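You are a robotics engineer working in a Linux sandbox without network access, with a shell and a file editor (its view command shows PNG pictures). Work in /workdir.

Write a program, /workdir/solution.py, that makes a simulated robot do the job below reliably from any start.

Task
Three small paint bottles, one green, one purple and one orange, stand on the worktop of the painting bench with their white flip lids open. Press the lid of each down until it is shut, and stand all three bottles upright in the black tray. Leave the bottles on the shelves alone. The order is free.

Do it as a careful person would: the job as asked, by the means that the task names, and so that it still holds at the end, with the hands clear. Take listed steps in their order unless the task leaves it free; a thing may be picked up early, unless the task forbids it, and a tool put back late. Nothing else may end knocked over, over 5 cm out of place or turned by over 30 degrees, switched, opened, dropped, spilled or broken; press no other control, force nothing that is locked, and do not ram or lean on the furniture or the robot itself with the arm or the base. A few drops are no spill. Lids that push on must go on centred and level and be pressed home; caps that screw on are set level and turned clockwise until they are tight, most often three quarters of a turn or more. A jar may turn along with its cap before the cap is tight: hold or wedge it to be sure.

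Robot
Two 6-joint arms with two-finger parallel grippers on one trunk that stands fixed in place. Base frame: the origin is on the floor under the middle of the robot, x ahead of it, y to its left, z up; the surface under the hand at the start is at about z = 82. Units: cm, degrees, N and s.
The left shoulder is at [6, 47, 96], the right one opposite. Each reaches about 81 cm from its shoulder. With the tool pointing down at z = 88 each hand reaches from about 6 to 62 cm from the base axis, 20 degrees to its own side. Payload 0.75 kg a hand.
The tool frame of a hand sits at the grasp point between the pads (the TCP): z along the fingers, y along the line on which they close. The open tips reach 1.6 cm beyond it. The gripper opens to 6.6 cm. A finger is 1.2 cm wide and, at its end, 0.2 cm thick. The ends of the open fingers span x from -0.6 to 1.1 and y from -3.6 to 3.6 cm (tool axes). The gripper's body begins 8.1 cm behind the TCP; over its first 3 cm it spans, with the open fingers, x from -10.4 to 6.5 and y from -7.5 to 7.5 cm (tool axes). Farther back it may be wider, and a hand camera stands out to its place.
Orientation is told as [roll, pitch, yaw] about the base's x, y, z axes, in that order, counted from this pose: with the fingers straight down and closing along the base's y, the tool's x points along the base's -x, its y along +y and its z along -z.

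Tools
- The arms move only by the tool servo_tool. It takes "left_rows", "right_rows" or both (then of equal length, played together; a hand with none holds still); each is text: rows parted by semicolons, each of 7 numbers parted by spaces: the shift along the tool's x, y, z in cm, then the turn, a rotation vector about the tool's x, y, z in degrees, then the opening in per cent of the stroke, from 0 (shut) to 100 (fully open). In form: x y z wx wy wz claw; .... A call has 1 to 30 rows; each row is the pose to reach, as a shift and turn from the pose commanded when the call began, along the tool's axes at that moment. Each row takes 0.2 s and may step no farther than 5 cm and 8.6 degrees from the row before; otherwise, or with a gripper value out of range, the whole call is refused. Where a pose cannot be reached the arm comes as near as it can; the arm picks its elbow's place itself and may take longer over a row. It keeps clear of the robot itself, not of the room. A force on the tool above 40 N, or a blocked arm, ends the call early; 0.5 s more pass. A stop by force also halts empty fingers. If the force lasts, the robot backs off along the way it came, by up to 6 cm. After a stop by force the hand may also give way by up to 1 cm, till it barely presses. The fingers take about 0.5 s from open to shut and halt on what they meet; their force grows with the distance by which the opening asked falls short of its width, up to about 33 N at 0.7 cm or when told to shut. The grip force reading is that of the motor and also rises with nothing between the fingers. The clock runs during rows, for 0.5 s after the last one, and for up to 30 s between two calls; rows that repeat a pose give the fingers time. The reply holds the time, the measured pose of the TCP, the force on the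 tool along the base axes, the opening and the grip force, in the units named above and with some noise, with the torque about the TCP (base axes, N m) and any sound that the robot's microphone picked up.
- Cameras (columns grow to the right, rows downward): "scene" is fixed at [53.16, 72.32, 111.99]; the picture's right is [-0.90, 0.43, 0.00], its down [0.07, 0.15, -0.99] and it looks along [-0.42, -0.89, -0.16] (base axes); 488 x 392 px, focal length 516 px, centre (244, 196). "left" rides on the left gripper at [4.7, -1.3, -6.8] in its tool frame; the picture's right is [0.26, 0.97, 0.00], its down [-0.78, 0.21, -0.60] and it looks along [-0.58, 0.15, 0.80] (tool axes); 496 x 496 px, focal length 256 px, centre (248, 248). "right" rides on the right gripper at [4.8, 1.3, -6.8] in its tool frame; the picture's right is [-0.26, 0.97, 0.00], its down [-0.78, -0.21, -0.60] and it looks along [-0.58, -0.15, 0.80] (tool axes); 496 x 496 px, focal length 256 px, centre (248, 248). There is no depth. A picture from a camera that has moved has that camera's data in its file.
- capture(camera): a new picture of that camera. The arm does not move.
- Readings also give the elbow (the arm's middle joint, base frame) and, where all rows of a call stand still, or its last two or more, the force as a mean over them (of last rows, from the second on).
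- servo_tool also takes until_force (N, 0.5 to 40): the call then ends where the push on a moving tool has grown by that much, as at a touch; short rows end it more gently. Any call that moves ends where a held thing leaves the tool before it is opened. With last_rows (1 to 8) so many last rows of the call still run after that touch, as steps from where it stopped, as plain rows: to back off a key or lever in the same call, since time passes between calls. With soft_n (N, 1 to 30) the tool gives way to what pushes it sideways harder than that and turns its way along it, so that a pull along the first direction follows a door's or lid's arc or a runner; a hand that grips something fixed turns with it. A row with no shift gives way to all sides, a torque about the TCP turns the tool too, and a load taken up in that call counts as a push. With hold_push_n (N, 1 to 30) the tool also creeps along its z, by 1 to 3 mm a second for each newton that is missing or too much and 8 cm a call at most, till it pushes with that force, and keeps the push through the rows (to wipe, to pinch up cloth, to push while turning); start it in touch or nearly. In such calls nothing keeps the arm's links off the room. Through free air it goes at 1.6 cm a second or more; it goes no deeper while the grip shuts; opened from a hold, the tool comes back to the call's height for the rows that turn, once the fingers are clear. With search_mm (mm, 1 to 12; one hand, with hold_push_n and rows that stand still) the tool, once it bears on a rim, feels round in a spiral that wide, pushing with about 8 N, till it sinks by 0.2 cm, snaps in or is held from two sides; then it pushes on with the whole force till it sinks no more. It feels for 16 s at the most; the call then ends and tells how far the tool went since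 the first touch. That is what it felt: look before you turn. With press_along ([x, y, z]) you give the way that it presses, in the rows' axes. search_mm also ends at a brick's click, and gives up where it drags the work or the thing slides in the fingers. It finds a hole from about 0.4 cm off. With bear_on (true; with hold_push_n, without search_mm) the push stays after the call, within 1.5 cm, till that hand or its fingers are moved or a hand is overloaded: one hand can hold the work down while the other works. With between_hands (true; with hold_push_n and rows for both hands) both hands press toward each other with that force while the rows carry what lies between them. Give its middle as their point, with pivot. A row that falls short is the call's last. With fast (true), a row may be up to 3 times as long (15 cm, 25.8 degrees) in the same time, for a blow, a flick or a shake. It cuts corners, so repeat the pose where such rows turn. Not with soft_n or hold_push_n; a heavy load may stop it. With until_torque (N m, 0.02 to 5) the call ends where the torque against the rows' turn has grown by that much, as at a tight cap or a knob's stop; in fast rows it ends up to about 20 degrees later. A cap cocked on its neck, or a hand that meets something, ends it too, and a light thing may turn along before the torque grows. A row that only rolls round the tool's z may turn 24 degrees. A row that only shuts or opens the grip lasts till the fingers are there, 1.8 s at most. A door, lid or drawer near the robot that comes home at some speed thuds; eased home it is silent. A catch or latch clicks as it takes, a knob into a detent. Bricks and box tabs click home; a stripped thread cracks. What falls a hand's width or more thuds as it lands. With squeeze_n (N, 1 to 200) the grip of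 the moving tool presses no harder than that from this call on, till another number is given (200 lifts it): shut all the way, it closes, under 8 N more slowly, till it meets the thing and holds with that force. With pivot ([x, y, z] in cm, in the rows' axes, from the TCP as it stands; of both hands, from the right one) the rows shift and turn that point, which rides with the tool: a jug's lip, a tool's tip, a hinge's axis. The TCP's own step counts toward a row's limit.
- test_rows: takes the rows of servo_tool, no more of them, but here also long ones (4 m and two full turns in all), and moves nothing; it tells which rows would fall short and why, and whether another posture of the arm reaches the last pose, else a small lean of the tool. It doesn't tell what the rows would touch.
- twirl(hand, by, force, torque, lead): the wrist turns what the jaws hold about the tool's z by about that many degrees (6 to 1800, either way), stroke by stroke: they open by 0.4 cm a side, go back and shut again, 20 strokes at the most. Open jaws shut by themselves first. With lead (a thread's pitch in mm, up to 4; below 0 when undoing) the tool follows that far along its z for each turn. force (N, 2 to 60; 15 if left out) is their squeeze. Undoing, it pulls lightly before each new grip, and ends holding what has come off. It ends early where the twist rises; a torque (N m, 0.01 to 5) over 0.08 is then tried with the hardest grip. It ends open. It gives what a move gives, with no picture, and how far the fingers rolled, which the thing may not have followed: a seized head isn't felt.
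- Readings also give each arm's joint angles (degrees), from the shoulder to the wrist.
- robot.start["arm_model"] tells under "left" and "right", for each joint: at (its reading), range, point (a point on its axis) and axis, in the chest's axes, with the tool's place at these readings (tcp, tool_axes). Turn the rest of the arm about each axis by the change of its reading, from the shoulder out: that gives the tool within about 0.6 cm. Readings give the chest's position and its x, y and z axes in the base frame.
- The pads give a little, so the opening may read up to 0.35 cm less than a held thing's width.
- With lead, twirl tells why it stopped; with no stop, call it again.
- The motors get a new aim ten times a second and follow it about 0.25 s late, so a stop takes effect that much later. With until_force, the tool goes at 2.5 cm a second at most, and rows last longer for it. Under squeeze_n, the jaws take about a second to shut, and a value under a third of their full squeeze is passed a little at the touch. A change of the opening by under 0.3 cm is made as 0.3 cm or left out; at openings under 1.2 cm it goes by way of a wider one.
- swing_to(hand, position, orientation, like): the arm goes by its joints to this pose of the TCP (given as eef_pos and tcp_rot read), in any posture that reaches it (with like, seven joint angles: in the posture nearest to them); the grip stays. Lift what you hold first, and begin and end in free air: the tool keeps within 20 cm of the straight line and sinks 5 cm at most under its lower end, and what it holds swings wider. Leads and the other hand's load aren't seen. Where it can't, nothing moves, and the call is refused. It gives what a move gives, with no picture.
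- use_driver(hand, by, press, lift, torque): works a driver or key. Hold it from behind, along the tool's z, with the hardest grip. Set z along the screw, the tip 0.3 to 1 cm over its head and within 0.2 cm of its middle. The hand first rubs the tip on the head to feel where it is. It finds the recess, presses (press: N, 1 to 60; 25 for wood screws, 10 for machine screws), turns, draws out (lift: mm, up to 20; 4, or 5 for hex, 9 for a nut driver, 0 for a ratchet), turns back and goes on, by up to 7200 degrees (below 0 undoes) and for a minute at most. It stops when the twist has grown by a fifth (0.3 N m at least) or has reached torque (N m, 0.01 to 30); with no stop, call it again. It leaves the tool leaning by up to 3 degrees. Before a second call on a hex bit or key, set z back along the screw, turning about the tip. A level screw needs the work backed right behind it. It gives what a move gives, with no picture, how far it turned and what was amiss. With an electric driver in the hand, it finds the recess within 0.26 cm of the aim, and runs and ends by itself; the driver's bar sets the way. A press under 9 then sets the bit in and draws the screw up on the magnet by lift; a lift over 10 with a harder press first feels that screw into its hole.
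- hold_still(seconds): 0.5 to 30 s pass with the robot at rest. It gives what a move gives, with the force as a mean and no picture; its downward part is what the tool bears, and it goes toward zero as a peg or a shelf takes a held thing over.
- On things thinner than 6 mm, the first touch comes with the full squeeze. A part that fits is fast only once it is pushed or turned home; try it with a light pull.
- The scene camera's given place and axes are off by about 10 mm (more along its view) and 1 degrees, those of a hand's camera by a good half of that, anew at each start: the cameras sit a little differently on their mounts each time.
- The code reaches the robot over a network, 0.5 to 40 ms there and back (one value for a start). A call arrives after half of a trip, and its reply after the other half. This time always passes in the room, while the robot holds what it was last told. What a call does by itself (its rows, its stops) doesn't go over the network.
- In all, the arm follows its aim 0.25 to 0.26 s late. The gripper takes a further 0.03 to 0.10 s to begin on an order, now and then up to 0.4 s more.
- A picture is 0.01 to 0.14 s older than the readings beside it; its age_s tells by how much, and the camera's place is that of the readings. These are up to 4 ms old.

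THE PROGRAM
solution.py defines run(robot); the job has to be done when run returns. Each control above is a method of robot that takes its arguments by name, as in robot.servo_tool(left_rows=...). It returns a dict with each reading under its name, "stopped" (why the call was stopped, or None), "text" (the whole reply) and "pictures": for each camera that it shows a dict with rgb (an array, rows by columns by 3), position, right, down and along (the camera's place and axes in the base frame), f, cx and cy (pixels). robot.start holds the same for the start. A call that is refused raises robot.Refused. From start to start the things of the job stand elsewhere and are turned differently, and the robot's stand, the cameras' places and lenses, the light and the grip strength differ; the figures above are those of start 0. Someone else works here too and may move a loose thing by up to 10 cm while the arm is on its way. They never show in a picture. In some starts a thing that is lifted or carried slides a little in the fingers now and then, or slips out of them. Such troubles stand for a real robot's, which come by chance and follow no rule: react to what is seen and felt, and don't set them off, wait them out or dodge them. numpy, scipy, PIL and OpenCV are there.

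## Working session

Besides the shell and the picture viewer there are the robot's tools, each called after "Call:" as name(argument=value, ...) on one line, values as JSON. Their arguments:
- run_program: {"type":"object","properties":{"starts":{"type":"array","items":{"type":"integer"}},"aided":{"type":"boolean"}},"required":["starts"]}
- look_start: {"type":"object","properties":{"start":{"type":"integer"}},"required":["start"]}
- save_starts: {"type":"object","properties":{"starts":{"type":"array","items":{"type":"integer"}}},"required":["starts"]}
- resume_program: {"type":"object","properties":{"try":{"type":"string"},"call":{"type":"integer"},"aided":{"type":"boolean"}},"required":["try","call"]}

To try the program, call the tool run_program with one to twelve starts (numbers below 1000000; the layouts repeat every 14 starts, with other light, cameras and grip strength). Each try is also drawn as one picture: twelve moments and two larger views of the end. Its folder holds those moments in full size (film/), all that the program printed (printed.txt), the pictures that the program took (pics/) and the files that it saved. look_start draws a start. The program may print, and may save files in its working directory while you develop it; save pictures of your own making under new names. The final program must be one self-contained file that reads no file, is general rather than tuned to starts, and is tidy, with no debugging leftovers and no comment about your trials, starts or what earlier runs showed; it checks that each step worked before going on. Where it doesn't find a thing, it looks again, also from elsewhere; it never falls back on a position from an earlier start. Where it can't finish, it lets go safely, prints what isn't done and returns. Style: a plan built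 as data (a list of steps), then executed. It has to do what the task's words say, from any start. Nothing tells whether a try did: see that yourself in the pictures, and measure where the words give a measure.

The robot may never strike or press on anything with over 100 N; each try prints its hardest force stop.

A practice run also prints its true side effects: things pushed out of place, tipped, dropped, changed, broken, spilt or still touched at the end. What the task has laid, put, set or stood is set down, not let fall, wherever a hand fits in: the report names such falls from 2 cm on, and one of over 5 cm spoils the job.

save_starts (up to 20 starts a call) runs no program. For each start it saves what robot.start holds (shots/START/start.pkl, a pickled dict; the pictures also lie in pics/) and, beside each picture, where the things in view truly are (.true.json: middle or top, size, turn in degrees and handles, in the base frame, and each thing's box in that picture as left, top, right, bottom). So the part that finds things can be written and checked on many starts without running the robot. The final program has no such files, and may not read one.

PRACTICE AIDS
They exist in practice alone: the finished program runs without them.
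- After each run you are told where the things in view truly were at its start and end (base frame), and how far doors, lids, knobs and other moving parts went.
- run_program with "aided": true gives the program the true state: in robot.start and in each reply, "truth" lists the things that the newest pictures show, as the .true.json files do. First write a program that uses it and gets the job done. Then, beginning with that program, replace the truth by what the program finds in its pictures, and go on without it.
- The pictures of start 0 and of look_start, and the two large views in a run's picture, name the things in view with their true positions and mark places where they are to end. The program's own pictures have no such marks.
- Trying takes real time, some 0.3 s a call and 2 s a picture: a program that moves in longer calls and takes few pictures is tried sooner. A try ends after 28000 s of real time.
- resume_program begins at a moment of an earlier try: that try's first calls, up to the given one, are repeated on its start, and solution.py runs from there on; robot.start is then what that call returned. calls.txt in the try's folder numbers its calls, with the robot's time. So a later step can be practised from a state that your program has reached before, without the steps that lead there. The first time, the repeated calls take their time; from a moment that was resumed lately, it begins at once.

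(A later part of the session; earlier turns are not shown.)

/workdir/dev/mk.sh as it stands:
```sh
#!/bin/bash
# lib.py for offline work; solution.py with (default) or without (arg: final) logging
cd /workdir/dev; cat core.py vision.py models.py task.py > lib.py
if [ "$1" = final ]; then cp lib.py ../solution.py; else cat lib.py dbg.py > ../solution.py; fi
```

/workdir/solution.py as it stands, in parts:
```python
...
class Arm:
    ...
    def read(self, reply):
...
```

```bash
cd /workdir/dev; sed -n 1,440p task.py
```

```text
# ---------------------------------------------------------------- the hands

TRAVEL_HEIGHT = 96.5            # a travelling hand stays above this, clear of all that stands on the bench
HAND_BOXES = np.array([[[-10.4, -7.5, -30.0], [6.5, 7.5, -8.1]], [[2.7, -3.3, -8.1], [6.7, 3.3, -5.8]]])
HAND_CORNERS = np.vstack([grid(box[:, 0], np.linspace(*box[:, 1], 3), box[1:, 2]) for box in HAND_BOXES])


def box_distance(points, boxes):
    outside = np.maximum(boxes[:, None, 0] - points, points - boxes[:, None, 1]).clip(min=0)
    return np.linalg.norm(outside, axis=2).min()


def apart(a, b):
    """The distance between places, seen from above."""
    return np.linalg.norm((a - b)[..., :2], axis=-1)


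class Hand(Arm):
    """An arm with its camera."""

    def __init__(self, robot, side):
        super().__init__(robot, side)
        shot = robot.start["pictures"][side]
        self.camera = self.rot.T @ (np.array(shot["position"]) - self.p)
        self.sight = self.rot.T @ unit(np.array(shot["along"]) - 0.5 * np.array(shot["down"]))
        self.correction = np.zeros(6)
        self.rest = np.array([30.0, 45.0 * np.sign(self.kin.shoulder[1]), 110.0])

    def shot(self):
        return self.robot.capture(camera=self.side)["pictures"][self.side]

    def picture(self):
        return Picture(self.shot(), self.correction).without(finger_parts(self.p, self.rot, self.width, back=7.5))

    def calibrate(self, pictures):
        """Find how the camera sits from where the open fingers show. Returns whether they were found."""
        picture = pictures[-1]
        picture.tone = np.max([other.tone for other in pictures], axis=0)
        dark = ramp(picture.tone[:, :, 0], math.log(125), math.log(100))
        fingers = finger_parts(self.p, self.rot, self.width)
        picture.clear[:] = 0
        for finger in fingers:
            cv2.circle(picture.clear, np.int32(picture.project(finger[0])), 120, 1.0, -1)

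        def shape(x):
            return [picture.position + ((finger - picture.position) @ picture.axes.T - x[:3]) @ turn(x[3:]).T @ picture.axes
                    for finger in fingers]

        fits = [fit_outline(picture, shape, [0.4, 0.4, 1.0, 0.5, 0.5, 0.5], [dark, dark], (40, 25, 12, 6, 3, 3),
                            start=[0, 0, depth, 0, 0, 0]) for depth in (-1.5, 0.0, 1.5)]
        correction, found = max(fits, key=lambda fit: fit[1][:, 1].sum())
        if (found[:, 1] > 0.8 * found[:, 0] + 1).all():
            self.correction = correction
        return self.correction.any()

    def reaches(self, p, rot, margin=3.0):
        return self.kin.margin(self.kin.solve(p, rot)) > margin

    def bearing(self, p):
        return angle_of(p - self.kin.shoulder)

    def distance(self, p):
        return apart(p, self.kin.shoulder)

    def raised(self, p, rot):
        """The pose lifted to travel height, and drawn in as far as that takes."""
        lowest = p[2] + min((HAND_CORNERS @ rot[2]).min(), TIP * rot[2, 2] - 3.6 * abs(rot[2, 1]))
        p = p + UP * max(0.0, TRAVEL_HEIGHT - lowest)
        for back in np.arange(0.0, 10.0, 0.5):
            if self.reaches(p - back * heading(self.bearing(p)), rot, 0.5):
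                return p - back * heading(self.bearing(p)), rot
        return p, rot

    def travel(self, p, rot, **options):
        """Go to a pose over the tops of everything."""
        first, last = self.raised(self.p, self.rot), self.raised(p, rot)
        a, b = self.kin.solve(*first, self.q), self.kin.solve(*last)
        if self.kin.margin(a) < 0 or self.kin.margin(b) < 0:
            raise Trouble("a pose is out of the %s arm's reach" % self.side)
        count = 1 + int(max(np.linalg.norm(last[0] - first[0]) / 3.0, np.abs(b - a).max() / 7.0))
        poses = [self.raised(*self.kin.pose(q)) for q in np.linspace(a, b, count + 1)]
        poses += [(point, rot) for point in np.linspace(last[0], p, 2 + int(np.linalg.norm(last[0] - p) / 1.5))[1:]]
        self.expect(self.follow(poses, **options))

    def go(self, p, rot=None, **options):
        self.expect(self.move(p, rot, **options))

    def expect(self, stopped):
        if stopped:
            raise Trouble("the %s arm was %s" % (self.side, stopped))

    def back_out(self, distance):
        """Draw the fingers straight back, as far of the way as the arm can."""
        for way in np.arange(distance, 0.0, -1.0):
            if self.reaches(self.p - way * self.rot[:, 2], self.rot, 0.5):
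                return self.go(self.p - way * self.rot[:, 2], step=1.2)

    def park(self):
        if np.linalg.norm(self.p - self.rest) > 3:
            self.travel(self.rest, tool_axes(0), opening=FULL_OPENING)

    def view(self, target, distance, slant, swing=0.0):
        """Put the camera where the target shows above the fingers, seen at a slant from the vertical."""
        for elbow, share, more in grid([52.0, 0.0], [1.0, 0.5, 0.0], np.arange(0, 45, 5)):
            rot = tool_axes(self.bearing(target) + share * swing, 10.0 - slant - more)
            p, _ = self.raised(target - rot @ (distance * self.sight + self.camera), rot)
            if self.reaches(p, rot) and self.kin.solve(p, rot)[2] > elbow:
                return self.travel(p, rot, opening=FULL_OPENING)
        raise Trouble("the %s camera cannot be brought to bear" % self.side)


# ---------------------------------------------------------------- what is known of the bench

SURVEY = [(38, 22), (38, -24), (36, 0), (49, 22), (49, -26), (38, 42), (38, -44), (50, 0), (52, 42), (52, -44),
          (27, 20), (27, -20), (27, 0)]
GROUND = grid(np.arange(10.0, 76.0), np.arange(-70.0, 71.0), [TABLE]).reshape(66, 141, 3)
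LID_ANGLES = (0.0, 15.0, 30.0, 45.0, 60.0, 80.0, LID_OPEN, 125.0, 148.0)
LID_SHUT = 10.0


class Bench:
    """The bottles, the tray and the free room, as the hands' cameras have seen them."""

    def __init__(self, hands):
        self.hands = hands
        self.bottles, self.tray = {}, None
        self.shut = set()
        self.doubts = dict.fromkeys(("tray",) + COLOURS, math.inf)
        self.swings = {colour: itertools.cycle((0, 45, -45)) for colour in COLOURS}
        self.bare = np.zeros(GROUND.shape[:2], np.float32)
        self.free = np.zeros_like(self.bare)

    def take(self, hand):
        """Make room for a hand by parking the other."""
        for other in self.hands:
            if other is not hand:
                other.park()
        return hand

    def nearest_hand(self, p):
        return min(self.hands, key=lambda hand: hand.distance(p))

    def others(self, colour):
        return [bottle for name, bottle in self.bottles.items() if name != colour]

    def in_tray(self, bottle):
        return bottle.stands() and self.tray.holds(bottle.top, -BODY_RADIUS)

    def gaps(self, colour, spots):
        """How far some spots are from the nearest other bottle's axis."""
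        spheres = np.vstack([np.full(3, 1000.0)] + [other.spheres() for other in self.others(colour)])
        return apart(spots[..., None, :], spheres).min(axis=-1)

    def floor(self, p):
        """The spot on the worktop or in the tray under a point."""
        return np.array([*p[:2], TABLE + Tray.FLOOR * self.tray.holds(p)])

    def free_room(self, points):
        """How far the worktop is bare around some points (rows by columns by 3)."""
        return sample(self.free, (points - GROUND[0, 0])[..., 1::-1])

    def look(self, hand):
        """Take a picture, and add what it shows of bare worktop to the map of free room."""
        picture = hand.picture()
        near = np.linalg.norm(GROUND - picture.position, axis=2) < 55
        self.bare = np.maximum(self.bare, near * sample(picture.wood * picture.clear, picture.project(GROUND)))
        for bottle in self.bottles.values():
            self.bare[apart(GROUND[:, :, None], bottle.spheres()).min(axis=2) < 3.5] = 1
        known = self.bare if self.tray is None else np.maximum(self.bare, self.tray.holds(GROUND, 2.0))
        self.free = cv2.distanceTransform(np.uint8(cv2.blur(known, (3, 3)) > 0.45), cv2.DIST_L2, 5)
        return picture

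    def record(self, picture, bottle):
        self.bottles[bottle.colour] = bottle.levelled()
        self.doubts[bottle.colour] = picture.doubt(bottle.top)
        return self.bottles[bottle.colour]

    def record_tray(self, picture, tray):
        self.tray = tray.levelled()
        self.doubts["tray"] = picture.doubt(tray.middle)

    def is_news(self, name, picture, old, new):
        """Whether a thing is seen better than before, or too far from its old place for an error of sight."""
        doubt = picture.doubt(new)
        return doubt < self.doubts[name] or apart(new, old) > doubt + self.doubts[name]

    def note(self, picture, wanted=()):
        """Search a picture for the tray and the bottles. Returns the names of what it shows."""
        seen = set()
        for colour in COLOURS:
            old = self.bottles.get(colour)
            lids = [old.lid if old else LID_OPEN]
            if colour in wanted and colour not in self.shut:
                lids += [lid for lid in (LID_OPEN, 45.0, 0.0) if abs(lid - lids[0]) > 15]
            poses = (False, True) if old and (colour in wanted or not old.stands()) else (False,)
            fits = [fit for fit in (find_bottle(picture, colour, lids, lying) for lying in poses) if fit]
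            new = max(fits, key=lambda fit: fit.edges).bottle if fits else None
            if new and np.linalg.norm(new.top - picture.position) < 45:
                seen.add(colour)
                if not old or new.stands() != old.stands() or self.is_news(colour, picture, old.top, new.top):
                    self.record(picture, new)
        tray = find_tray(picture)
        if tray:
            seen.add("tray")
            if not self.tray or self.is_news("tray", picture, self.tray.middle, tray.middle):
                self.record_tray(picture, tray)
        return seen

    def search(self, names):
        """Look over the bench, first where these things last were. Returns those that were not found."""
        missing = set(names)
        last = {colour: bottle.waist() for colour, bottle in self.bottles.items()}
        if self.tray:
            last["tray"] = self.tray.middle
        spots = [last[name][:2] for name in sorted(missing & set(last))] + SURVEY
        spots = [np.array([x, y, TABLE + 4]) for x, y in spots]
        while missing and spots:
            if missing <= set(last):
                spots.sort(key=lambda spot: min(apart(spot, last[name]) for name in missing))
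            spot = spots.pop(0)
            hand = self.take(self.nearest_hand(spot))
            hand.view(spot, 34.0, 35.0)
            missing -= self.note(self.look(hand), missing)
        return missing

    def track(self, picture, colour, reach, afresh=False):
        """Find a bottle again near where it was; None if it is not there. 'afresh', its lid may stand anyhow."""
        old = self.bottles[colour]
        distance = np.linalg.norm(old.top - picture.position)
        view = picture.without([part for other in self.others(colour) for part in other.parts()
                                if np.linalg.norm(other.top - picture.position) < distance])
        slant = 3.5 if old.stands() else 8.0
        guesses, sigma = [old], [1, 1, 0.8, slant, slant, 3, 0.1 if colour in self.shut else 3]
        if afresh and colour not in self.shut:
            guesses += [Bottle(colour, old.top, old.axes @ turn([0, 0, angle]), lid)
                        for lid in LID_ANGLES for angle in (range(0, 360, 12) if lid else [0])]
            sigma[5:] = 12, 8
        new, areas, edges, support = best_fit(view, guesses, reach, sigma, lambda bottle: bottle.lid_change(old) / 10)
        paints = paint_areas(view, new)
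        convincing = support > 0.48 and edges > 0 and areas + edges > 6.5 + 1.8 * apart(new.top, old.top)
        same = max(paints.values()) < 2 * paints[colour] + 1 and self.gaps(colour, new.top) > 2.0
        return self.record(picture, new) if convincing and same and new.stands() == old.stands() else None

    def inspect(self, colour):
        """Look closely at a bottle, searching for it if need be."""
        for _ in range(4):
            waist = self.bottles[colour].waist()
            hand = self.take(self.nearest_hand(waist))
            hand.view(waist + 1.5 * UP, 17.0 if self.bottles[colour].stands() else 22.0, 28.0, next(self.swings[colour]))
            picture = self.look(hand)
            seen = self.note(picture)
            bottle = self.track(picture, colour, 3.0, afresh=True)
            if bottle and apart(bottle.waist(), waist) < 5:
                return bottle
            if colour not in seen:
                self.doubts[colour] = math.inf
                if self.search([colour]):
                    break
        raise Trouble("the %s bottle could not be made out" % colour)

    def inspect_tray(self, colour):
        """Look closely at the tray and the bottles in it, from the side on which a bottle waits."""
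        for swing in (0, 40, -40):
            middle = self.tray.middle
            hand = self.take(self.nearest_hand(0.65 * middle + 0.35 * self.bottles[colour].top))
            hand.view(middle + 2 * UP, 29.0, 25.0, swing)
            picture = self.look(hand)
            self.doubts["tray"] = math.inf
            if "tray" not in self.note(picture):
                if self.search(["tray"]):
                    raise Trouble("the tray was not found")
            elif apart(self.tray.middle, middle) < 5:
                return self.track_in_tray(picture, colour)

    def track_in_tray(self, picture, colour):
        for other in self.others(colour):
            if self.in_tray(other):
                self.track(picture, other.colour, 2.5)


# ---------------------------------------------------------------- planning the hands' poses

LID_PRESSABLE, LID_FOLDED = 58.0, 42.0
LID_SURPRISE = 20.0             # a lid seen this far from where it was expected calls for a new plan
LONGEST_STROKE = 33.0           # over a wider turn the hand strays from its reading enough to lift the bottle
PINCH_OPENING, GRASP_OPENING = 4.8, 5.2
CARRY_LIFT = 4.3                # of a carried bottle over the worktop: just over the tray's rim


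class OutOfReach(Trouble):
    """No hand can do a step with the bottle where it is."""


def pinch_pose(bottle, flip, lean, roll):
    """Fingers on both sides of the lid; the hand leans toward the hinge and rolls in the lid's plane."""
    normal = bottle.axes @ turn([0, bottle.lid, 0]) @ UP
    rot = turn(roll * normal) @ bottle.axes @ turn([0, lean, 0]) @ turn([0, 0, flip]) @ TOOL_DOWN
    return bottle.on_lid([0, 0, 0.4]) - 1.0 * rot[:, 2], rot


def folded_pose(bottle, p, rot, angle):
    hinge, swing = bottle.point(HINGE), turn(-angle * bottle.axes[:, 1])
    return hinge + swing @ (p - hinge), swing @ rot


def press_pose(bottle, rot, lid):
    """The shut fingers' tip on the lid's top, near its front."""
    normal = bottle.axes @ turn([0, lid, 0]) @ UP
    tip = bottle.on_lid([-0.55, 0, 0.8], lid) + normal * (np.abs(normal @ rot) @ [0.5, 0.15, 0])
    return tip - TIP * rot[:, 2], rot


def grasp_pose(bottle, rot):
    """Fingers on both sides of the waist; a lying bottle is taken square, with the tips clear of the worktop."""
    if bottle.stands():
        return bottle.waist(), rot
    across = unit(np.cross(bottle.axes[:, 2], UP))
    rot = turn(righting(rot[:, 1], across * np.sign(across @ rot[:, 1]))) @ rot
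    return bottle.waist() - 0.8 * rot[:, 2], rot


class Planner:
    """Chooses, for each thing to be done, the hand and the pose with the most room."""

    def __init__(self, bench):
        self.bench, self.hands = bench, bench.hands
        self.shunned = []           # poses in which something went wrong

    def cost(self, hand, poses, colour, opening, slack=0.0, carried=False):
        """How awkward the worst of some poses at a bottle is; infinite if one is out of reach or touches something."""
        half = opening / 2
        boxes = np.vstack([HAND_BOXES, [[[-1.2, -half - 0.8, -2.0], [1.5, half + 0.8, TIP]],
                                        [[-2.4, -half - 2.0, -8.1], [3.2, half + 2.0, -2.0]]]])
        worst, q = 0.0, None
        for p, rot in poses:
            q = hand.kin.solve(p, rot, q)
            margin = hand.kin.margin(q)
            if margin < 4 - 6 * slack:
                return math.inf
            corners = p + HAND_CORNERS @ rot.T
            gap = min([(corners[:, 2] - TABLE - 1.0 - Tray.HEIGHT * self.bench.tray.holds(corners, 2.0)).min()]
                      + [box_distance((bottle.spheres() - p) @ rot, HAND_BOXES if name == colour else boxes) - BODY_RADIUS
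                         for name, bottle in self.bench.bottles.items() if not (carried and name == colour)])
            if gap < 0.7 - slack:
                return math.inf
            clutter = ramp(self.bench.free_room(corners[None])[0], 3.0, 0.0) * ramp(corners[:, 0], 25.0, 30.0)
            low = ramp(corners[:, 2], 95.0, 88.0) * (8 + 120 * clutter)
            stretch = ramp(q[2], 62.0, 30.0)        # a straight elbow turns its friction into a large force reading
            again = sum(ramp(np.trace(rot.T @ old_rot), 2.7, 2.95) for old, old_rot in self.shunned if apart(p, old) < 5)
            worst = max(worst, 15 * ramp(margin, 14.0, 4.0) + 50 * stretch + 25 * ramp(gap, 2.0, 0.5)
                        + low.max() + 25 * again)
        return worst

    def cheapest(self, options, colour, opening, carried=False):
        """Of options (bias, hand, poses, choice), the least sum of bias and cost, with its hand and choice."""
        best = (math.inf, None, None)
        for bias, hand, poses, choice in sorted(options, key=lambda option: option[0]):
            if bias >= best[0]:
                break
            total = bias + self.cost(hand, poses, colour, opening, carried=carried)
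            if total < best[0]:
                best = total, hand, choice
        return best

    def choose(self, options, colour, opening):
        _, hand, choice = self.cheapest(options, colour, opening)
        if hand is None:
            raise OutOfReach("no hand can get at the %s bottle" % colour)
        return hand, choice

    def fold(self, bottle):
        """The hand, its pinch and the angle of the stroke that swing the lid forward."""
        def poses(p, rot, stroke):
            yield p - 5.5 * rot[:, 2], rot
            for angle in np.linspace(0, stroke, 4):
                last, last_rot = folded_pose(bottle, p, rot, angle)
                yield last, last_rot
            yield last - 5.5 * last_rot[:, 2], last_rot

        needed, options = bottle.lid - LID_FOLDED, []
        needed /= math.ceil(needed / LONGEST_STROKE)
        for pinch in grid([0, 180], np.arange(-30, 51, 5), [0, -15, 15, -30, 30]):
            p, rot = pinch_pose(bottle, *pinch)
            for hand, stroke in itertools.product(self.hands, {needed, min(needed, 20.0)}):
                bias = abs(pinch[1] - stroke / 2) / 2 + abs(pinch[2]) + pinch[0] / 60 + 2 * (needed - stroke)
                options.append((bias + hand.distance(p) / 2, hand, poses(p, rot, stroke), (pinch, stroke)))
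        return self.choose(options, bottle.colour, PINCH_OPENING)

    def press(self, bottle):
        """The hand and its turn for pressing the lid; its camera is to see the lid from the side."""
        options = []
        for hand, (lean, swing) in itertools.product(self.hands, grid(np.arange(0, 51, 10), np.arange(-180, 180, 15))):
            rot = tool_axes(hand.bearing(bottle.top) + swing, -lean)
            first, last = press_pose(bottle, rot, bottle.lid)[0], press_pose(bottle, rot, 0.0)[0]
            bias = lean + abs(swing) / 15 + 12 * abs(rot[:, 1] @ bottle.axes[:, 1]) + hand.distance(bottle.top) / 2
            options.append((bias, hand, [(first - 6 * rot[:, 2], rot), (first, rot), (last - 2 * UP, rot)], rot))
        return self.choose(options, bottle.colour, 0.0)

    @staticmethod
    def visit(p, rot):
        """The poses by which a hand comes to a bottle and lifts it, or sets it down and leaves it."""
        return [(p - 8 * rot[:, 2], rot), (p - 4 * rot[:, 2], rot), (p - 0.5 * UP, rot), (p + (CARRY_LIFT + 0.3) * UP, rot)]

    def ways_up(self, bottle, hands, leans):
        """Options for taking a lying bottle and swinging it upright where it is."""
        swing, along = righting(bottle.axes[:, 2], UP), turn([0, 0, angle_of(bottle.axes[:, 2])])
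        for hand, (flip, lean) in itertools.product(hands, grid([0, 180], leans)):
            p, rot = grasp_pose(bottle, along @ turn([0, lean, 0]) @ turn([0, 0, flip]) @ TOOL_DOWN)
            end = np.array([*p[:2], TABLE + BOTTLE_HEIGHT - GRASP_DEPTH + 0.4])
            arc = [(p + share * (end - p) + CARRY_LIFT * UP, turn(share * swing) @ rot) for share in np.linspace(0, 1, 5)]
            yield hand.distance(p) / 2, hand, self.visit(p, rot) + arc + self.visit(end, arc[-1][1]), rot

    def stand_up(self, bottle):
        """The hand and its turn at the grasp for standing a bottle up."""
        return self.choose(self.ways_up(bottle, self.hands, np.arange(20, 46, 3)), bottle.colour, GRASP_OPENING)

    def tray_spots(self, hand, colour):
        """Free spots in the tray with their biases: room is kept for bottles still to come, near to their hands."""
        def crowding(gaps):
            return 30 * ramp(gaps, 8.0, 5.2) + 60 * ramp(gaps, 5.4, 4.6) + 1000 * (gaps < 4.6)

        tray, others = self.bench.tray, self.bench.others(colour)
        local = np.vstack([grid(np.linspace(-6.6, 6.6, 7), [-2.8, 0, 2.8], [Tray.FLOOR]),
                           grid([-7.7, 7.7], [-3.7, 3.7], [Tray.FLOOR])])
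        spots, waiting = tray.point(local), [other for other in others if not tray.holds(other.top)]
        own = np.abs(local[:, 1]) + 30 * (tray.inset(spots) < 4)
        own += sum(crowding(apart(spots[:, None], other.spheres()).min(axis=1)) for other in others)
        ways = grid(*[np.arange(len(spots))] * (1 + len(waiting))).T
        totals = own[ways].sum(axis=0) + sum(crowding(apart(spots[a], spots[b])) for a, b in itertools.combinations(ways, 2))
        for other, way in zip(waiting, ways[1:]):
            distances = self.bench.nearest_hand(other.top).distance(spots[way])
            totals += 0.5 * distances + 4 * np.maximum(distances - 54, 0)
        biases = totals.reshape(len(spots), -1).min(axis=1)
        return [(bias - biases.min(), spot) for bias, spot, first in zip(biases, spots, own) if first < 1000]

    def bench_spots(self, hand, colour):
        """Roomy spots on the worktop, as near to the tray as that allows."""
        tray, spots = self.bench.tray, grid(np.arange(28.0, 45.0, 4), np.arange(-48.0, 49.0, 4), [TABLE])
```

```bash
cd /workdir/dev; sed -n 441,870p task.py; cat dbg.py inj.py
```

```text
        room = np.minimum(self.bench.free_room(spots[None])[0], self.bench.gaps(colour, spots) - 3)
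        biases = apart(spots, tray.middle) + np.abs(spots[:, 0] - 36) + 60 * ramp(room, 10.0, 5.0) + 30 * tray.holds(spots, 9.0)
        return [(biases[k], spots[k]) for k in np.argsort(biases) if room[k] > 5 and not tray.holds(spots[k], 6.0)][:12]

    def drop(self, hand, bottle, rot, spots):
        """The cheapest of some spots for a bottle that is taken with this turn: the cost, the spot and the turn there.

        A lying bottle is laid across the arm's bearing, so that it can be stood up next.
        """
        options, foot = [], np.array([*bottle.waist()[:2], bottle.lowest()])
        front = angle_of(-rot[:, 0] if bottle.stands() else bottle.axes[:, 2])
        swings = np.arange(-120, 121, 15) if bottle.stands() else (-95, -70, 70, 95)
        for (bias, spot), swing in itertools.product(spots(hand, bottle.colour), swings):
            yaw = turn([0, 0, hand.bearing(spot) + swing - front])
            there = bottle.moved(yaw, foot, spot)
            if not bottle.stands():
                bias += self.cheapest(self.ways_up(there, [hand], [32]), bottle.colour, GRASP_OPENING, carried=True)[0]
            options.append((bias + abs(swing) / 10, hand, self.visit(*grasp_pose(there, yaw @ rot)), (spot, yaw @ rot)))
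        total, _, choice = self.cheapest(options, bottle.colour, GRASP_OPENING, carried=True)
        return total, choice

    def nudge(self, load, wanted):
        """A roomy spot in the tray, near a wanted one and a short way from the held bottle; None if there is none."""
        hand, colour, steps = load.hand, load.pose.colour, np.arange(-3.0, 3.1, 0.25)
        spots = grid(steps, steps, [0]) + [*load.bottle().waist()[:2], wanted[2]]
        crowding = ramp(self.bench.tray.inset(spots), 4.2, 2.8) ** 2 + ramp(self.bench.gaps(colour, spots), 5.6, 4.0) ** 2
        for k in np.argsort(apart(spots, wanted) + 8 * crowding):
            poses = self.visit(*load.hand_pose(spots[k], hand.rot))
            if crowding[k] < 1 and self.cost(hand, poses, colour, GRASP_OPENING, slack=0.6, carried=True) < math.inf:
                return spots[k]
        return None

    def carry(self, bottle, spots):
        """The hand and its turn at the grasp with which a bottle can go to one of some spots."""
        best, along = (math.inf,), angle_of(bottle.axes[:, 2])
        for lean, hand in itertools.product(range(10, 41, 5) if bottle.stands() else (0, 15, -15, 30), self.hands):
            if abs(lean) >= best[0]:
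                continue
            bearing, options = hand.bearing(bottle.top), []
            for yaw in bearing + np.arange(-120, 121, 15) if bottle.stands() else (along, along + 180):
                p, rot = grasp_pose(bottle, tool_axes(yaw, -lean))
                options.append((abs(lean) + abs(wrap(yaw - bearing)) / 10, hand, self.visit(p, rot), rot))
            total, _, rot = self.cheapest(options, bottle.colour, GRASP_OPENING)
            if total < best[0]:
                total += self.drop(hand, bottle, rot, spots)[0]
                if total < best[0]:
                    best = total, hand, rot
        if best[0] == math.inf:
            raise OutOfReach("no hand can carry the %s bottle there" % bottle.colour)
        return best[1:]

    def route(self, load, spot, rot):
        """The stages, each a list of places and turns, that take a held bottle over a spot, low and round other things."""
        hand, colour, start = load.hand, load.pose.colour, load.bottle().waist()
        vias = np.vstack([(start + spot) / 2, grid(np.arange(22.0, 60.0, 2), np.arange(-56.0, 57.0, 2), [TABLE])])
        shares = np.linspace(0, 1, 16)[:, None]
        ways = np.concatenate([start + shares * (vias - start)[:, None], vias[:, None] + shares * (spot - vias)[:, None]], axis=1)
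        ways[:, :, 2] = TABLE + CARRY_LIFT
        toll = 1 + 4 * ramp(self.bench.free_room(ways), 9.0, 1.0) ** 2
        gaps = self.bench.gaps(colour, ways) - (0 if load.bottle().stands() else 4)
        toll += 8 * ramp(gaps, 6.5, 4.5) + 200 * ramp(gaps, 4.8, 3.8)
        lengths = np.linalg.norm(np.diff(ways, axis=1), axis=2)
        swing = turn_of(rot @ hand.rot.T)
        swings = [swing] if np.linalg.norm(swing) < 90 else [swing, swing - 360 * unit(swing)]
        eased = (1 - np.cos(np.linspace(0, math.pi, 15)[1:])) / 2
        for k, swing in itertools.product(np.argsort((lengths * toll[:, 1:]).sum(axis=1))[:150], swings):
            along = np.append(0, np.cumsum(lengths[k] + 1e-6))
            count = 1 + int(max(along[-1] / 14, np.linalg.norm(swing) / 50))
            stages = [[(np.array([np.interp(share * along[-1], along, way) for way in ways[k].T]),
                        turn(share * swing) @ hand.rot) for share in (stage + eased) / count] for stage in range(count)]
            poses = (load.hand_pose(*step) for stage in stages for step in stage)
            if self.cost(hand, poses, colour, 2 * BODY_RADIUS, slack=0.5, carried=True) < math.inf:
                return stages
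        raise Trouble("there is no way to carry the %s bottle" % colour)


# ---------------------------------------------------------------- the job

FAILURES, ROUNDS = 10, 24       # a bottle is given up after so many failed steps, the job after so many plans


class Job:
    """The steps of the work, and the handling they are made of."""

    def __init__(self, robot):
        self.hands = [Hand(robot, "left"), Hand(robot, "right")]
        self.bench = Bench(self.hands)
        self.planner = Planner(self.bench)
        self.load = None
        self.done = set()
        self.presses = dict.fromkeys(COLOURS, 0)
        self.failures = dict.fromkeys(COLOURS, 0)

    # ------------------------------------------------------------ handling

    def sight(self, hand, colour, reach, afresh=False):
        bottle = self.bench.track(self.bench.look(hand), colour, reach, afresh)
        if bottle is None:
            self.bench.doubts[colour] = math.inf
            raise Trouble("the %s bottle is not where it was" % colour)
        return bottle

    def approach(self, hand, colour, p, rot, gap, opening):
        """Go to a gap's distance from a pose, and look at the bottle from there."""
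        self.bench.take(hand).travel(p - gap * rot[:, 2], rot, opening=opening)
        return self.sight(hand, colour, 3.0, afresh=True)

    def close_in(self, hand, bottle, pose_for, gaps):
        """Go on to a pose at a bottle, along the fingers, looking again after each move aside and at each gap."""
        for gap, next_gap in zip(gaps, gaps[1:] + (0.0,)):
            for _ in range(2):
                p, rot = pose_for(bottle)
                if np.linalg.norm(np.cross(p - hand.p, rot[:, 2])) < 0.7:
                    break
                hand.go(p - gap * rot[:, 2], rot, step=1.2)
                bottle = self.sight(hand, bottle.colour, 1.5)
            p, rot = pose_for(bottle)
            if self.planner.cost(hand, [(p, rot)], bottle.colour, hand.opening, slack=0.6) == math.inf:
                raise Trouble("there is no room for the hand at the %s bottle" % bottle.colour)
            hand.go(p - next_gap * rot[:, 2], rot, step=1.0, within=0.15)
            if next_gap:
                bottle = self.sight(hand, bottle.colour, 1.5)
        return bottle

    def fold(self, bottle):
        """Swing the lid forward between the fingers: pushed from behind, it would tip the bottle over.

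        As the hand turns it strays from its reading; a look from each end of the stroke shows by how much.
        """
        hand, (pinch, stroke) = self.planner.fold(bottle)
        colour, first = bottle.colour, pinch_pose(bottle, *pinch)
        from_end = self.approach(hand, colour, *folded_pose(bottle, *first, stroke), 5.5, PINCH_OPENING)
        if from_end.lid_change(bottle) > LID_SURPRISE:
            return
        bottle = self.approach(hand, colour, *pinch_pose(from_end, *pinch), 5.5, PINCH_OPENING)
        if bottle.lid_change(from_end) > LID_SURPRISE:
            return
        stray = np.clip(from_end.top - bottle.top, -1.0, 1.0)
        bottle = self.close_in(hand, bottle, lambda seen: pinch_pose(seen, *pinch), (5.5, 2.0))
        hand.grip(0.0, squeeze_n=22)
        if not 1.8 < hand.width < 3.0:
            raise Trouble("the %s bottle's lid was missed" % colour)
        poses = []
        for share in np.linspace(0, 1, 10)[1:]:
            p, rot = folded_pose(bottle, hand.p, hand.rot, share * stroke)
            poses.append((p + share * stray - (0.1 + 0.4 * share) * UP, rot))       # the push keeps the bottle on its foot
        hand.expect(hand.follow(poses, free=False))
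        bottle.lid -= stroke
        hand.release(PINCH_OPENING)
        hand.back_out(5.0)

    def press(self, bottle):
        """Press the lid down along its arc with the shut fingers until it clicks."""
        hand, rot = self.planner.press(bottle)
        colour, clicks = bottle.colour, hand.clicks

        def above(seen):
            return press_pose(seen, rot, seen.lid)[0] + 0.8 * UP

        bottle = self.approach(hand, colour, above(bottle), rot, 3.5, FULL_OPENING)
        if bottle.lid > LID_PRESSABLE + 3:
            return
        hand.go(above(bottle) - 2.0 * rot[:, 2], rot, opening=0.0, step=0.7, rest=4)
        hand.go(above(bottle), rot, step=0.7, within=0.15)
        poses = [press_pose(bottle, rot, lid) for lid in np.linspace(bottle.lid, 0.0, 2 + int(abs(bottle.lid) / 5))]
        home = poses[-1][0]
        for depth in (0.3, 0.7, 1.1, 1.5, 1.9):
            hand.expect(hand.follow(poses + [(home - depth * UP, rot)], free=False))
            poses = []
            if hand.clicks > clicks or hand.p[2] - (home[2] - depth) > 1.2:
                break
        self.presses[colour] += 1
        bottle.lid = 0.0
        hand.go(hand.p + 3.0 * UP, step=0.8)

    def pick(self, hand, bottle, rot):
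        """Take a bottle by its waist and lift it."""
        colour = bottle.colour
        bottle = self.approach(hand, colour, *grasp_pose(bottle, rot), 8.0, GRASP_OPENING)
        bottle = self.close_in(hand, bottle, lambda seen: grasp_pose(seen, rot), (8.0, 4.0))
        hand.grip(0.0, squeeze_n=20)
        if not BODY_GRIP < hand.width < 3.6:
            raise Trouble("the %s bottle was missed" % colour)
        self.load = Load(hand, bottle, hand.picture())
        hand.go(hand.p + CARRY_LIFT * UP, step=1.0)
        self.check_load()

    def can_rest(self):
        """Whether the held bottle is over the spot it came from or over bare worktop."""
        bench, waist = self.bench, self.load.bottle().waist()
        room = min(bench.free_room(waist[None, None]).item(), bench.gaps(self.load.pose.colour, waist) - 2)
        return apart(waist, self.load.origin) < 2 or (room > 5 and not bench.tray.holds(waist, 4.0))

    def check_load(self):
        """See how the bottle sits in the fingers: one that has slid is better taken anew. Returns the picture."""
        load, colour = self.load, self.load.pose.colour
        picture = load.hand.picture()
        if not load.is_held() or load.follow(picture) < 0.45:
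            raise Trouble("the %s bottle has slipped out" % colour)
        if load.has_slid() and self.can_rest() and self.failures[colour] < FAILURES // 2:
            raise Trouble("the %s bottle has slid in the fingers" % colour)
        return picture

    def righted(self, rot):
        """The turn of the hand, nearest to this one, that has the held bottle upright, or level if it rather lies."""
        axis = rot @ self.load.pose.axes[:, 2]
        return turn(righting(axis, UP if axis[2] > 0.55 else heading(angle_of(axis)))) @ rot

    def bring(self, spot, rot, check):
        """Take the held bottle over a spot, with a check after each stage. Returns what the last check gave."""
        load, hand = self.load, self.load.hand
        for stage in self.planner.route(load, spot, rot):
            hand.expect(hand.follow([load.hand_pose(*step) for step in stage]))
            result = check()
        return result

    def set_down(self, spot):
        """Right the held bottle, lower it until the hand no longer follows its command, and let go."""
        load, hand = self.load, self.load.hand
        p, rot = load.hand_pose(spot, self.righted(hand.rot))
        if apart(p, hand.p) > 1.0:
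            hand.go(load.hand_pose(spot + (CARRY_LIFT - Tray.FLOOR) * UP, rot)[0], rot, step=0.8)
        hand.go(p + 1.0 * UP, rot, step=0.8, within=0.3)
        for depth in np.arange(0.5, 3.1, 0.5):
            hand.go(p - depth * UP, rot, step=0.3, free=False)
            if hand.p[2] - (p[2] - depth) > 0.35:
                break
        self.let_go()

    def let_go(self):
        load, hand = self.load, self.load.hand
        self.bench.bottles[load.pose.colour] = load.bottle().levelled()
        self.bench.doubts[load.pose.colour] = math.inf
        self.load = None
        hand.release(GRASP_OPENING)
        hand.back_out(8.0)

    def sight_spot(self, picture, spot):
        """Sight the tray and the bottles in it from over a spot. Returns that spot, corrected, or None if it is no good."""
        bench, colour = self.bench, self.load.pose.colour
        local = (spot - bench.tray.middle) @ bench.tray.axes
        picture = picture.without(self.load.bottle().parts(), border=14)
        bench.track_in_tray(picture, colour)
        view = picture.without([part for other in bench.others(colour) for part in other.parts()], border=14)
        tray = fit_tray(view, bench.tray, 0.1)
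        if tray:
            bench.record_tray(view, tray)
        elif self.failures[colour] < 2:         # after that, the dark floor at the spot has to do
            raise Trouble("the tray is not where it was")
        spot = self.planner.nudge(self.load, bench.tray.point(local))
        if spot is not None:
            pixels = view.project(spot + rings((2.4, 0), (1.8, 0), (1.0, 0))[None])
            clear = sample(view.clear, pixels)
            if (clear * (1 - sample(view.dark, pixels))).sum() > 0.15 * clear.sum() + 1:
                raise Trouble("the spot in the tray is not free")
        return spot

    def carry(self, bottle, spots):
        """Take a bottle to the best of some spots."""
        hand, grasp = self.planner.carry(bottle, spots)
        self.pick(hand, bottle, grasp)
        for _ in range(3):
            _, choice = self.planner.drop(hand, bottle, grasp, spots)
            if choice is None:
                break
            spot, rot = choice
            picture = self.bring(spot, self.righted(rot), self.check_load)
            if self.bench.tray.holds(spot):
                spot = self.sight_spot(picture, spot)
            if spot is not None:
                return self.set_down(spot)
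        raise Trouble("no spot for the %s bottle can be reached" % bottle.colour)

    def stand_up(self, bottle):
        """Swing a lying bottle upright and set it on its foot."""
        hand, rot = self.planner.stand_up(bottle)
        self.pick(hand, bottle, rot)
        spot = self.bench.floor(self.load.origin)
        swing = righting(self.load.bottle().axes[:, 2], UP)
        hand.expect(hand.follow([self.load.hand_pose(spot + 2.5 * UP, turn(share * swing) @ hand.rot)
                                 for share in np.linspace(0, 1, 24)[1:]]))
        if hand.width < BODY_GRIP:          # the light falls on it anew now, so the width tells more than a picture
            self.check_load()
        self.set_down(spot)

    def put_back(self):
        """Set the held bottle down where it is, where it was taken, or else on a roomy spot of the worktop."""
        load, hand = self.load, self.load.hand
        spots = [spot for _, spot in self.planner.bench_spots(hand, load.pose.colour)]
        spots = [self.bench.floor(load.bottle().waist() if self.can_rest() else load.origin), self.bench.floor(load.origin),
                 *sorted(spots, key=lambda spot: apart(spot, hand.p))[:3]]
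        for spot in spots:
            if not self.load or not load.is_held():
                break
            try:
                if apart(load.bottle().waist(), spot) > 2:
                    self.bring(spot, turn([0, 0, hand.bearing(spot) - hand.bearing(hand.p)]) @ hand.rot, lambda: None)
                if load.is_held():
                    load.follow(hand.picture())
                    self.set_down(spot)
            except Trouble as trouble:
                print("put_back: %s" % trouble)
        if self.load and load.is_held():
            hand.move(hand.p - (load.bottle().lowest() - self.bench.floor(hand.p)[2]) * UP, step=0.4, free=False)
        if self.load:
            self.let_go()

    def recover(self):
        """Set down what is held, and draw the hands back."""
        self.planner.shunned += [(hand.p, hand.rot) for hand in self.hands]
        if self.load:
            self.put_back()
        for hand in self.hands:
            if hand.p[2] < TRAVEL_HEIGHT:
                hand.grip(max(hand.opening, PINCH_OPENING))
                hand.back_out(6.0)

    # ------------------------------------------------------------ the steps

    def calibrate_cameras(self):
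        self.clear_hands()
        for hand in self.hands:
            pictures = []
            for yaw, pitch in ((0, 0), (-35, -12), (25, 10), (-60, 5)):
                hand.travel(hand.rest, tool_axes(yaw * np.sign(hand.rest[1]), pitch), opening=FULL_OPENING)
                pictures.append(Picture(hand.shot()))
                if len(pictures) > 1 and hand.calibrate(pictures):
                    break

    def find_things(self):
        missing = self.bench.search(name for name in ["tray"] + self.colours_in_play() if self.bench.doubts[name] == math.inf)
        if "tray" in missing:
            raise Trouble("the tray was not found")
        for colour in missing:
            self.failures[colour] += FAILURES // 2

    def set_aside_for(self, action, colour, *arguments):
        """Do something with a bottle; where no hand can, first move it to a roomier spot."""
        try:
            action(self.bench.bottles[colour], *arguments)
        except OutOfReach:
            self.carry(self.bench.bottles[colour], self.planner.bench_spots)
            action(self.bench.inspect(colour), *arguments)

    def make_ready(self, colour):
        """Look at the bottle, and stand it up if it has fallen over."""
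        if not self.bench.inspect(colour).stands():
            self.set_aside_for(self.stand_up, colour)
            if not self.bench.inspect(colour).stands():
                raise Trouble("the %s bottle does not stand" % colour)

    def shut_lid(self, colour):
        tries = itertools.count()
        while colour not in self.bench.shut:
            if next(tries) == 10:
                raise Trouble("the %s bottle's lid is not shut" % colour)
            clicks, presses = sum(hand.clicks for hand in self.hands), self.presses[colour]
            self.set_aside_for(self.fold if self.bench.bottles[colour].lid > LID_PRESSABLE else self.press, colour)
            if sum(hand.clicks for hand in self.hands) > clicks:
                self.bench.shut.add(colour)
                self.bench.bottles[colour].lid = 0.0
            elif self.presses[colour] > presses:
                bottle = self.bench.inspect(colour)
                if not bottle.stands():
                    raise Trouble("the %s bottle has fallen over" % colour)
                if bottle.lid < LID_SHUT and presses:
                    self.bench.shut.add(colour)

    def put_in_tray(self, colour):
        if not self.bench.in_tray(self.bench.bottles[colour]):
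            self.bench.inspect_tray(colour)
            self.set_aside_for(self.carry, colour, self.planner.tray_spots)
        self.confirm(colour)

    def confirm(self, colour):
        self.done.discard(colour)
        if not self.bench.in_tray(self.bench.inspect(colour)):
            raise Trouble("the %s bottle does not stand in the tray" % colour)
        self.done.add(colour)

    def clear_hands(self):
        for hand in self.hands:
            hand.park()

    # ------------------------------------------------------------ the plan

    def colours_in_play(self):
        return [colour for colour in COLOURS if self.failures[colour] < FAILURES]

    def plan(self):
        """The steps still to be done; the bottle nearest to the tray goes first and clears the way for the next."""
        bench = self.bench
        colours = [colour for colour in self.colours_in_play() if colour in bench.bottles]
        colours.sort(key=lambda colour: (self.failures[colour] // 2, apart(bench.bottles[colour].top, bench.tray.middle)))
        steps = [(step, colour) for colour in colours if colour not in self.done
                 for step in (self.make_ready, self.shut_lid, self.put_in_tray)]
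        return steps + [(self.confirm, colour) for colour in colours]


def run(robot):
    job = Job(robot)

    def execute(steps):
        """Carry out steps until one fails. Returns whether all worked."""
        for step, *colour in steps:
            try:
                step(*colour)
            except (Trouble, robot.Refused) as trouble:
                print("%s: %s" % (step.__name__, trouble))
                if colour:
                    job.failures[colour[0]] += 1
                if step != job.recover:
                    execute([(job.recover,)])
                return False
        return True

    execute([(job.calibrate_cameras,)])
    for _ in range(ROUNDS):
        if execute([(job.find_things,)]) and execute(job.plan()) and job.done >= set(job.colours_in_play()):
            break
    execute([(job.clear_hands,)])
    for colour in COLOURS:
        if colour not in job.bench.shut:
            print("Not done: the %s bottle's lid is not shut." % colour)
        if colour not in job.done:
            print("Not done: the %s bottle does not stand in the tray." % colour)


import pickle as _pk, functools as _ft, time as _tm
np.set_printoptions(suppress=True,linewidth=200,precision=2)
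_out=open('log.txt','w'); _PICS=[]; _S={'truth':None,'t':0,'n':0}
def log(*a):
    _out.write('%6.1f '%_S['t']+' '.join(str(np.round(x,2)) if isinstance(x,(np.ndarray,float,np.floating)) else str(x) for x in a)+'\n'); _out.flush()
def _desc(v):
    if isinstance(v,Fit): return _desc(v.bottle)+' a%.0f e%.0f s%.2f'%v[1:]
    if isinstance(v,Bottle): return '<%s %s h%.0f lid%.0f tilt%.0f%s>'%(v.colour,np.round(v.top,1),angle_of(v.axes[:,0]),v.lid,math.degrees(math.acos(min(1,v.axes[2,2]))),' s%.2f m%.0f'%(v.support,v.merit) if hasattr(v,'merit') else '')
    if isinstance(v,Tray): return '<tray %s %.0f s%.2f>'%(np.round(v.middle,1),angle_of(v.axes[:,0]),getattr(v,'support',0))
    if isinstance(v,Arm): return v.side
    if isinstance(v,Picture): return 'pic%d'%getattr(v,'n',-1)
    if isinstance(v,np.ndarray) and v.shape==(3,3): return 'R(yaw%.0f lean%.0f)'%(angle_of(-v[:,0]),math.degrees(math.acos(min(1,-v[2,2]))))
    if isinstance(v,(tuple,list)): return '('+' '.join(map(_desc,v[:5]))+')'
    if isinstance(v,(float,np.floating,np.ndarray)): return str(np.round(v,1))
    if callable(v) or isinstance(v,(Job,Bench,Planner)): return ''
    return str(v)
def _truth(p,rad=7):
    s=''
    for t in _S['truth'] or []:
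        if ('lid' in t['name'] or 'bottle' in t['name']) and np.hypot(*(np.array(t['centre'][:2])-p[:2]))<rad and t['centre'][2]<105:
            s+=f" lid {t['now']}" if 'lid' in t['name'] else f" btl {t['centre']} tilt {t['tilt']} h {wrap(t['yaw']+90)}"
    return s
def _wrap(owner,name,enter=False):
    get=owner.get if isinstance(owner,dict) else lambda n:getattr(owner,n,None)
    f=get(name)
    if f is None: return
    @_ft.wraps(f)
    def g(*a,**k):
        if enter: log('>>',name,*map(_desc,a))
        t=_tm.process_time()
        try: r=f(*a,**k)
        except Trouble as e: log('!!',name,e); raise
        pics=[x for x in a if isinstance(x,Picture)]
        if pics and isinstance(r,(Bottle,Tray,Fit)) and hasattr(pics[0],'n'): _PICS[pics[0].n]['fits'].append((name,[r.rim()] if isinstance(r,Tray) else (r.bottle if isinstance(r,Fit) else r).parts()))
        if not enter and name!='fit_tray' and not (name.startswith('find_') and r is None): log('  ',name,*[_desc(x) for x in a if not isinstance(x,list)][:4],'->',_desc(r),'%.1fs'%(_tm.process_time()-t))
        return r
    if isinstance(owner,dict): owner[name]=g
    else: setattr(owner,name,g)
for _n in ('fold','press','carry','pick','set_down','shut_lid','put_in_tray','put_back','recover','stand_up','make_ready','confirm','find_things'): _wrap(Job,_n,True)
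for _n in ('search','inspect','inspect_tray'): _wrap(Bench,_n,True)
for _n in ('fold','press','carry','stand_up'): _wrap(Planner,_n)
_wrap(Job,'sight_spot'); _wrap(Bench,'record_tray'); _wrap(Bench,'track')
for _n in ('find_bottle','find_tray','fit_tray'): _wrap(globals(),_n)
_follow=Load.follow
def _follow2(self,picture):
    m=_follow(self,picture); d=self.pose.axes.T@(self.pose.waist()-self.first.waist()); slip=np.array([d[2],np.hypot(*d[:2]),turn_of(self.pose.axes@self.first.axes.T)[1]])
    log('   load pic%d'%picture.n,'slip',slip,'match',m,_desc(self.bottle())); _PICS[picture.n]['fits'].append(('load',self.bottle().parts())); return m
Load.follow=_follow2
_wrap(Hand,'calibrate')
_read=Arm.read
def _read2(self,reply):
    _read(self,reply); _S['t']=reply['time']; _S['truth']=reply.get('truth'); _S['n']+=1
    heard=[l for l in reply.get('text','').split('\n') if 'heard' in l]
    if self.p[2]<99 or heard or reply.get('stopped'): log('      .',self.side[0],self.p,reply[self.side+'_tcp_rot'],'w',self.width,'f',reply[self.side+'_contact_force'],_truth(self.p),*heard,reply.get('stopped') or '')
Arm.read=_read2
_shot=Hand.shot
def _shot2(self):
    r=self.robot.capture(camera=self.side); pic=r['pictures'][self.side]
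    _PICS.append(dict(side=self.side,pic=pic,p=self.p.copy(),rot=self.rot.copy(),width=self.width,q=self.q.copy(),truth=r.get('truth'),corr=self.correction.copy(),fits=[],t=_S['t']))
    return pic
Hand.shot=_shot2
_picture=Hand.picture
def _picture2(self):
    P=_picture(self); P.n=len(_PICS)-1; return P
Hand.picture=_picture2
_run=run
def run(robot):
    try: _run(robot)
    finally: _pk.dump(_PICS,open('pics.pkl','wb'))

# ---- practice only: shift what is believed, as if a thing had been moved
_rng=None; _left={}
def _vec(lo=3,hi=10): return heading(_rng.uniform(0,360))*_rng.uniform(lo,hi)
def _inject(name):
    f=getattr(Job,name)
    @_ft.wraps(f)
    def g(self,bottle,*a):
        _left[name]-=1
        if _left[name]==0:
            for _ in range(50):
                v=_vec(); p=bottle.top+v
                if 27<p[0]<50 and abs(p[1])<44 and not self.bench.tray.holds(p,5) and self.bench.gaps(bottle.colour,p)>8:
                    bottle.top=p; log('!! INJECT before',name,bottle.colour,v); break
        return f(self,bottle,*a)
    setattr(Job,name,g)
for _n in ('fold','press','carry'): _inject(_n)
_it=Bench.inspect_tray
def _it2(self,colour):
    _it(self,colour); _left['tray']-=1
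    if _left['tray']==0:
        for _ in range(50):
            v=_vec(); t=Tray(self.tray.middle+v,self.tray.axes)
            if 29<t.middle[0]<42 and not any(t.holds(b.top,5) for b in self.bottles.values() if not self.in_tray(b)):
                for b in self.bottles.values():
                    if self.in_tray(b): b.top=b.top+v
                self.tray=t; log('!! INJECT tray',v); break
Bench.inspect_tray=_it2
_af=Arm.follow
def _af2(self,poses,*a,**k):
    if len(poses)==14 and 2.8<self.width<3.5:
        _left['drop']-=1
        if _left['drop']==0:
            n=int(_rng.integers(4,10)); log('!! INJECT drop',n)
            _af(self,poses[:n],rest=0); _af(self,poses[n:n+3],opening=4.6,rest=0); return _af(self,poses[n+3:],opening=0.0)
    return _af(self,poses,*a,**k)
Arm.follow=_af2
_run2=run
def run(robot):
    global _rng
    _rng=np.random.default_rng(int(robot.start['pictures']['scene']['rgb'].sum()))
    _left.update(fold=-1,press=-1,carry=-1,tray=_rng.integers(1,3),drop=_rng.integers(1,7))
    _run2(robot)
```

```bash
cd /workdir/dev; ./mk.sh; python -c "import ast;ast.parse(open('../solution.py').read())"; tail -3 ../solution.py
```

```text
def run(robot):
    try: _run(robot)
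    finally: _pk.dump(_PICS,open('pics.pkl','wb'))
```

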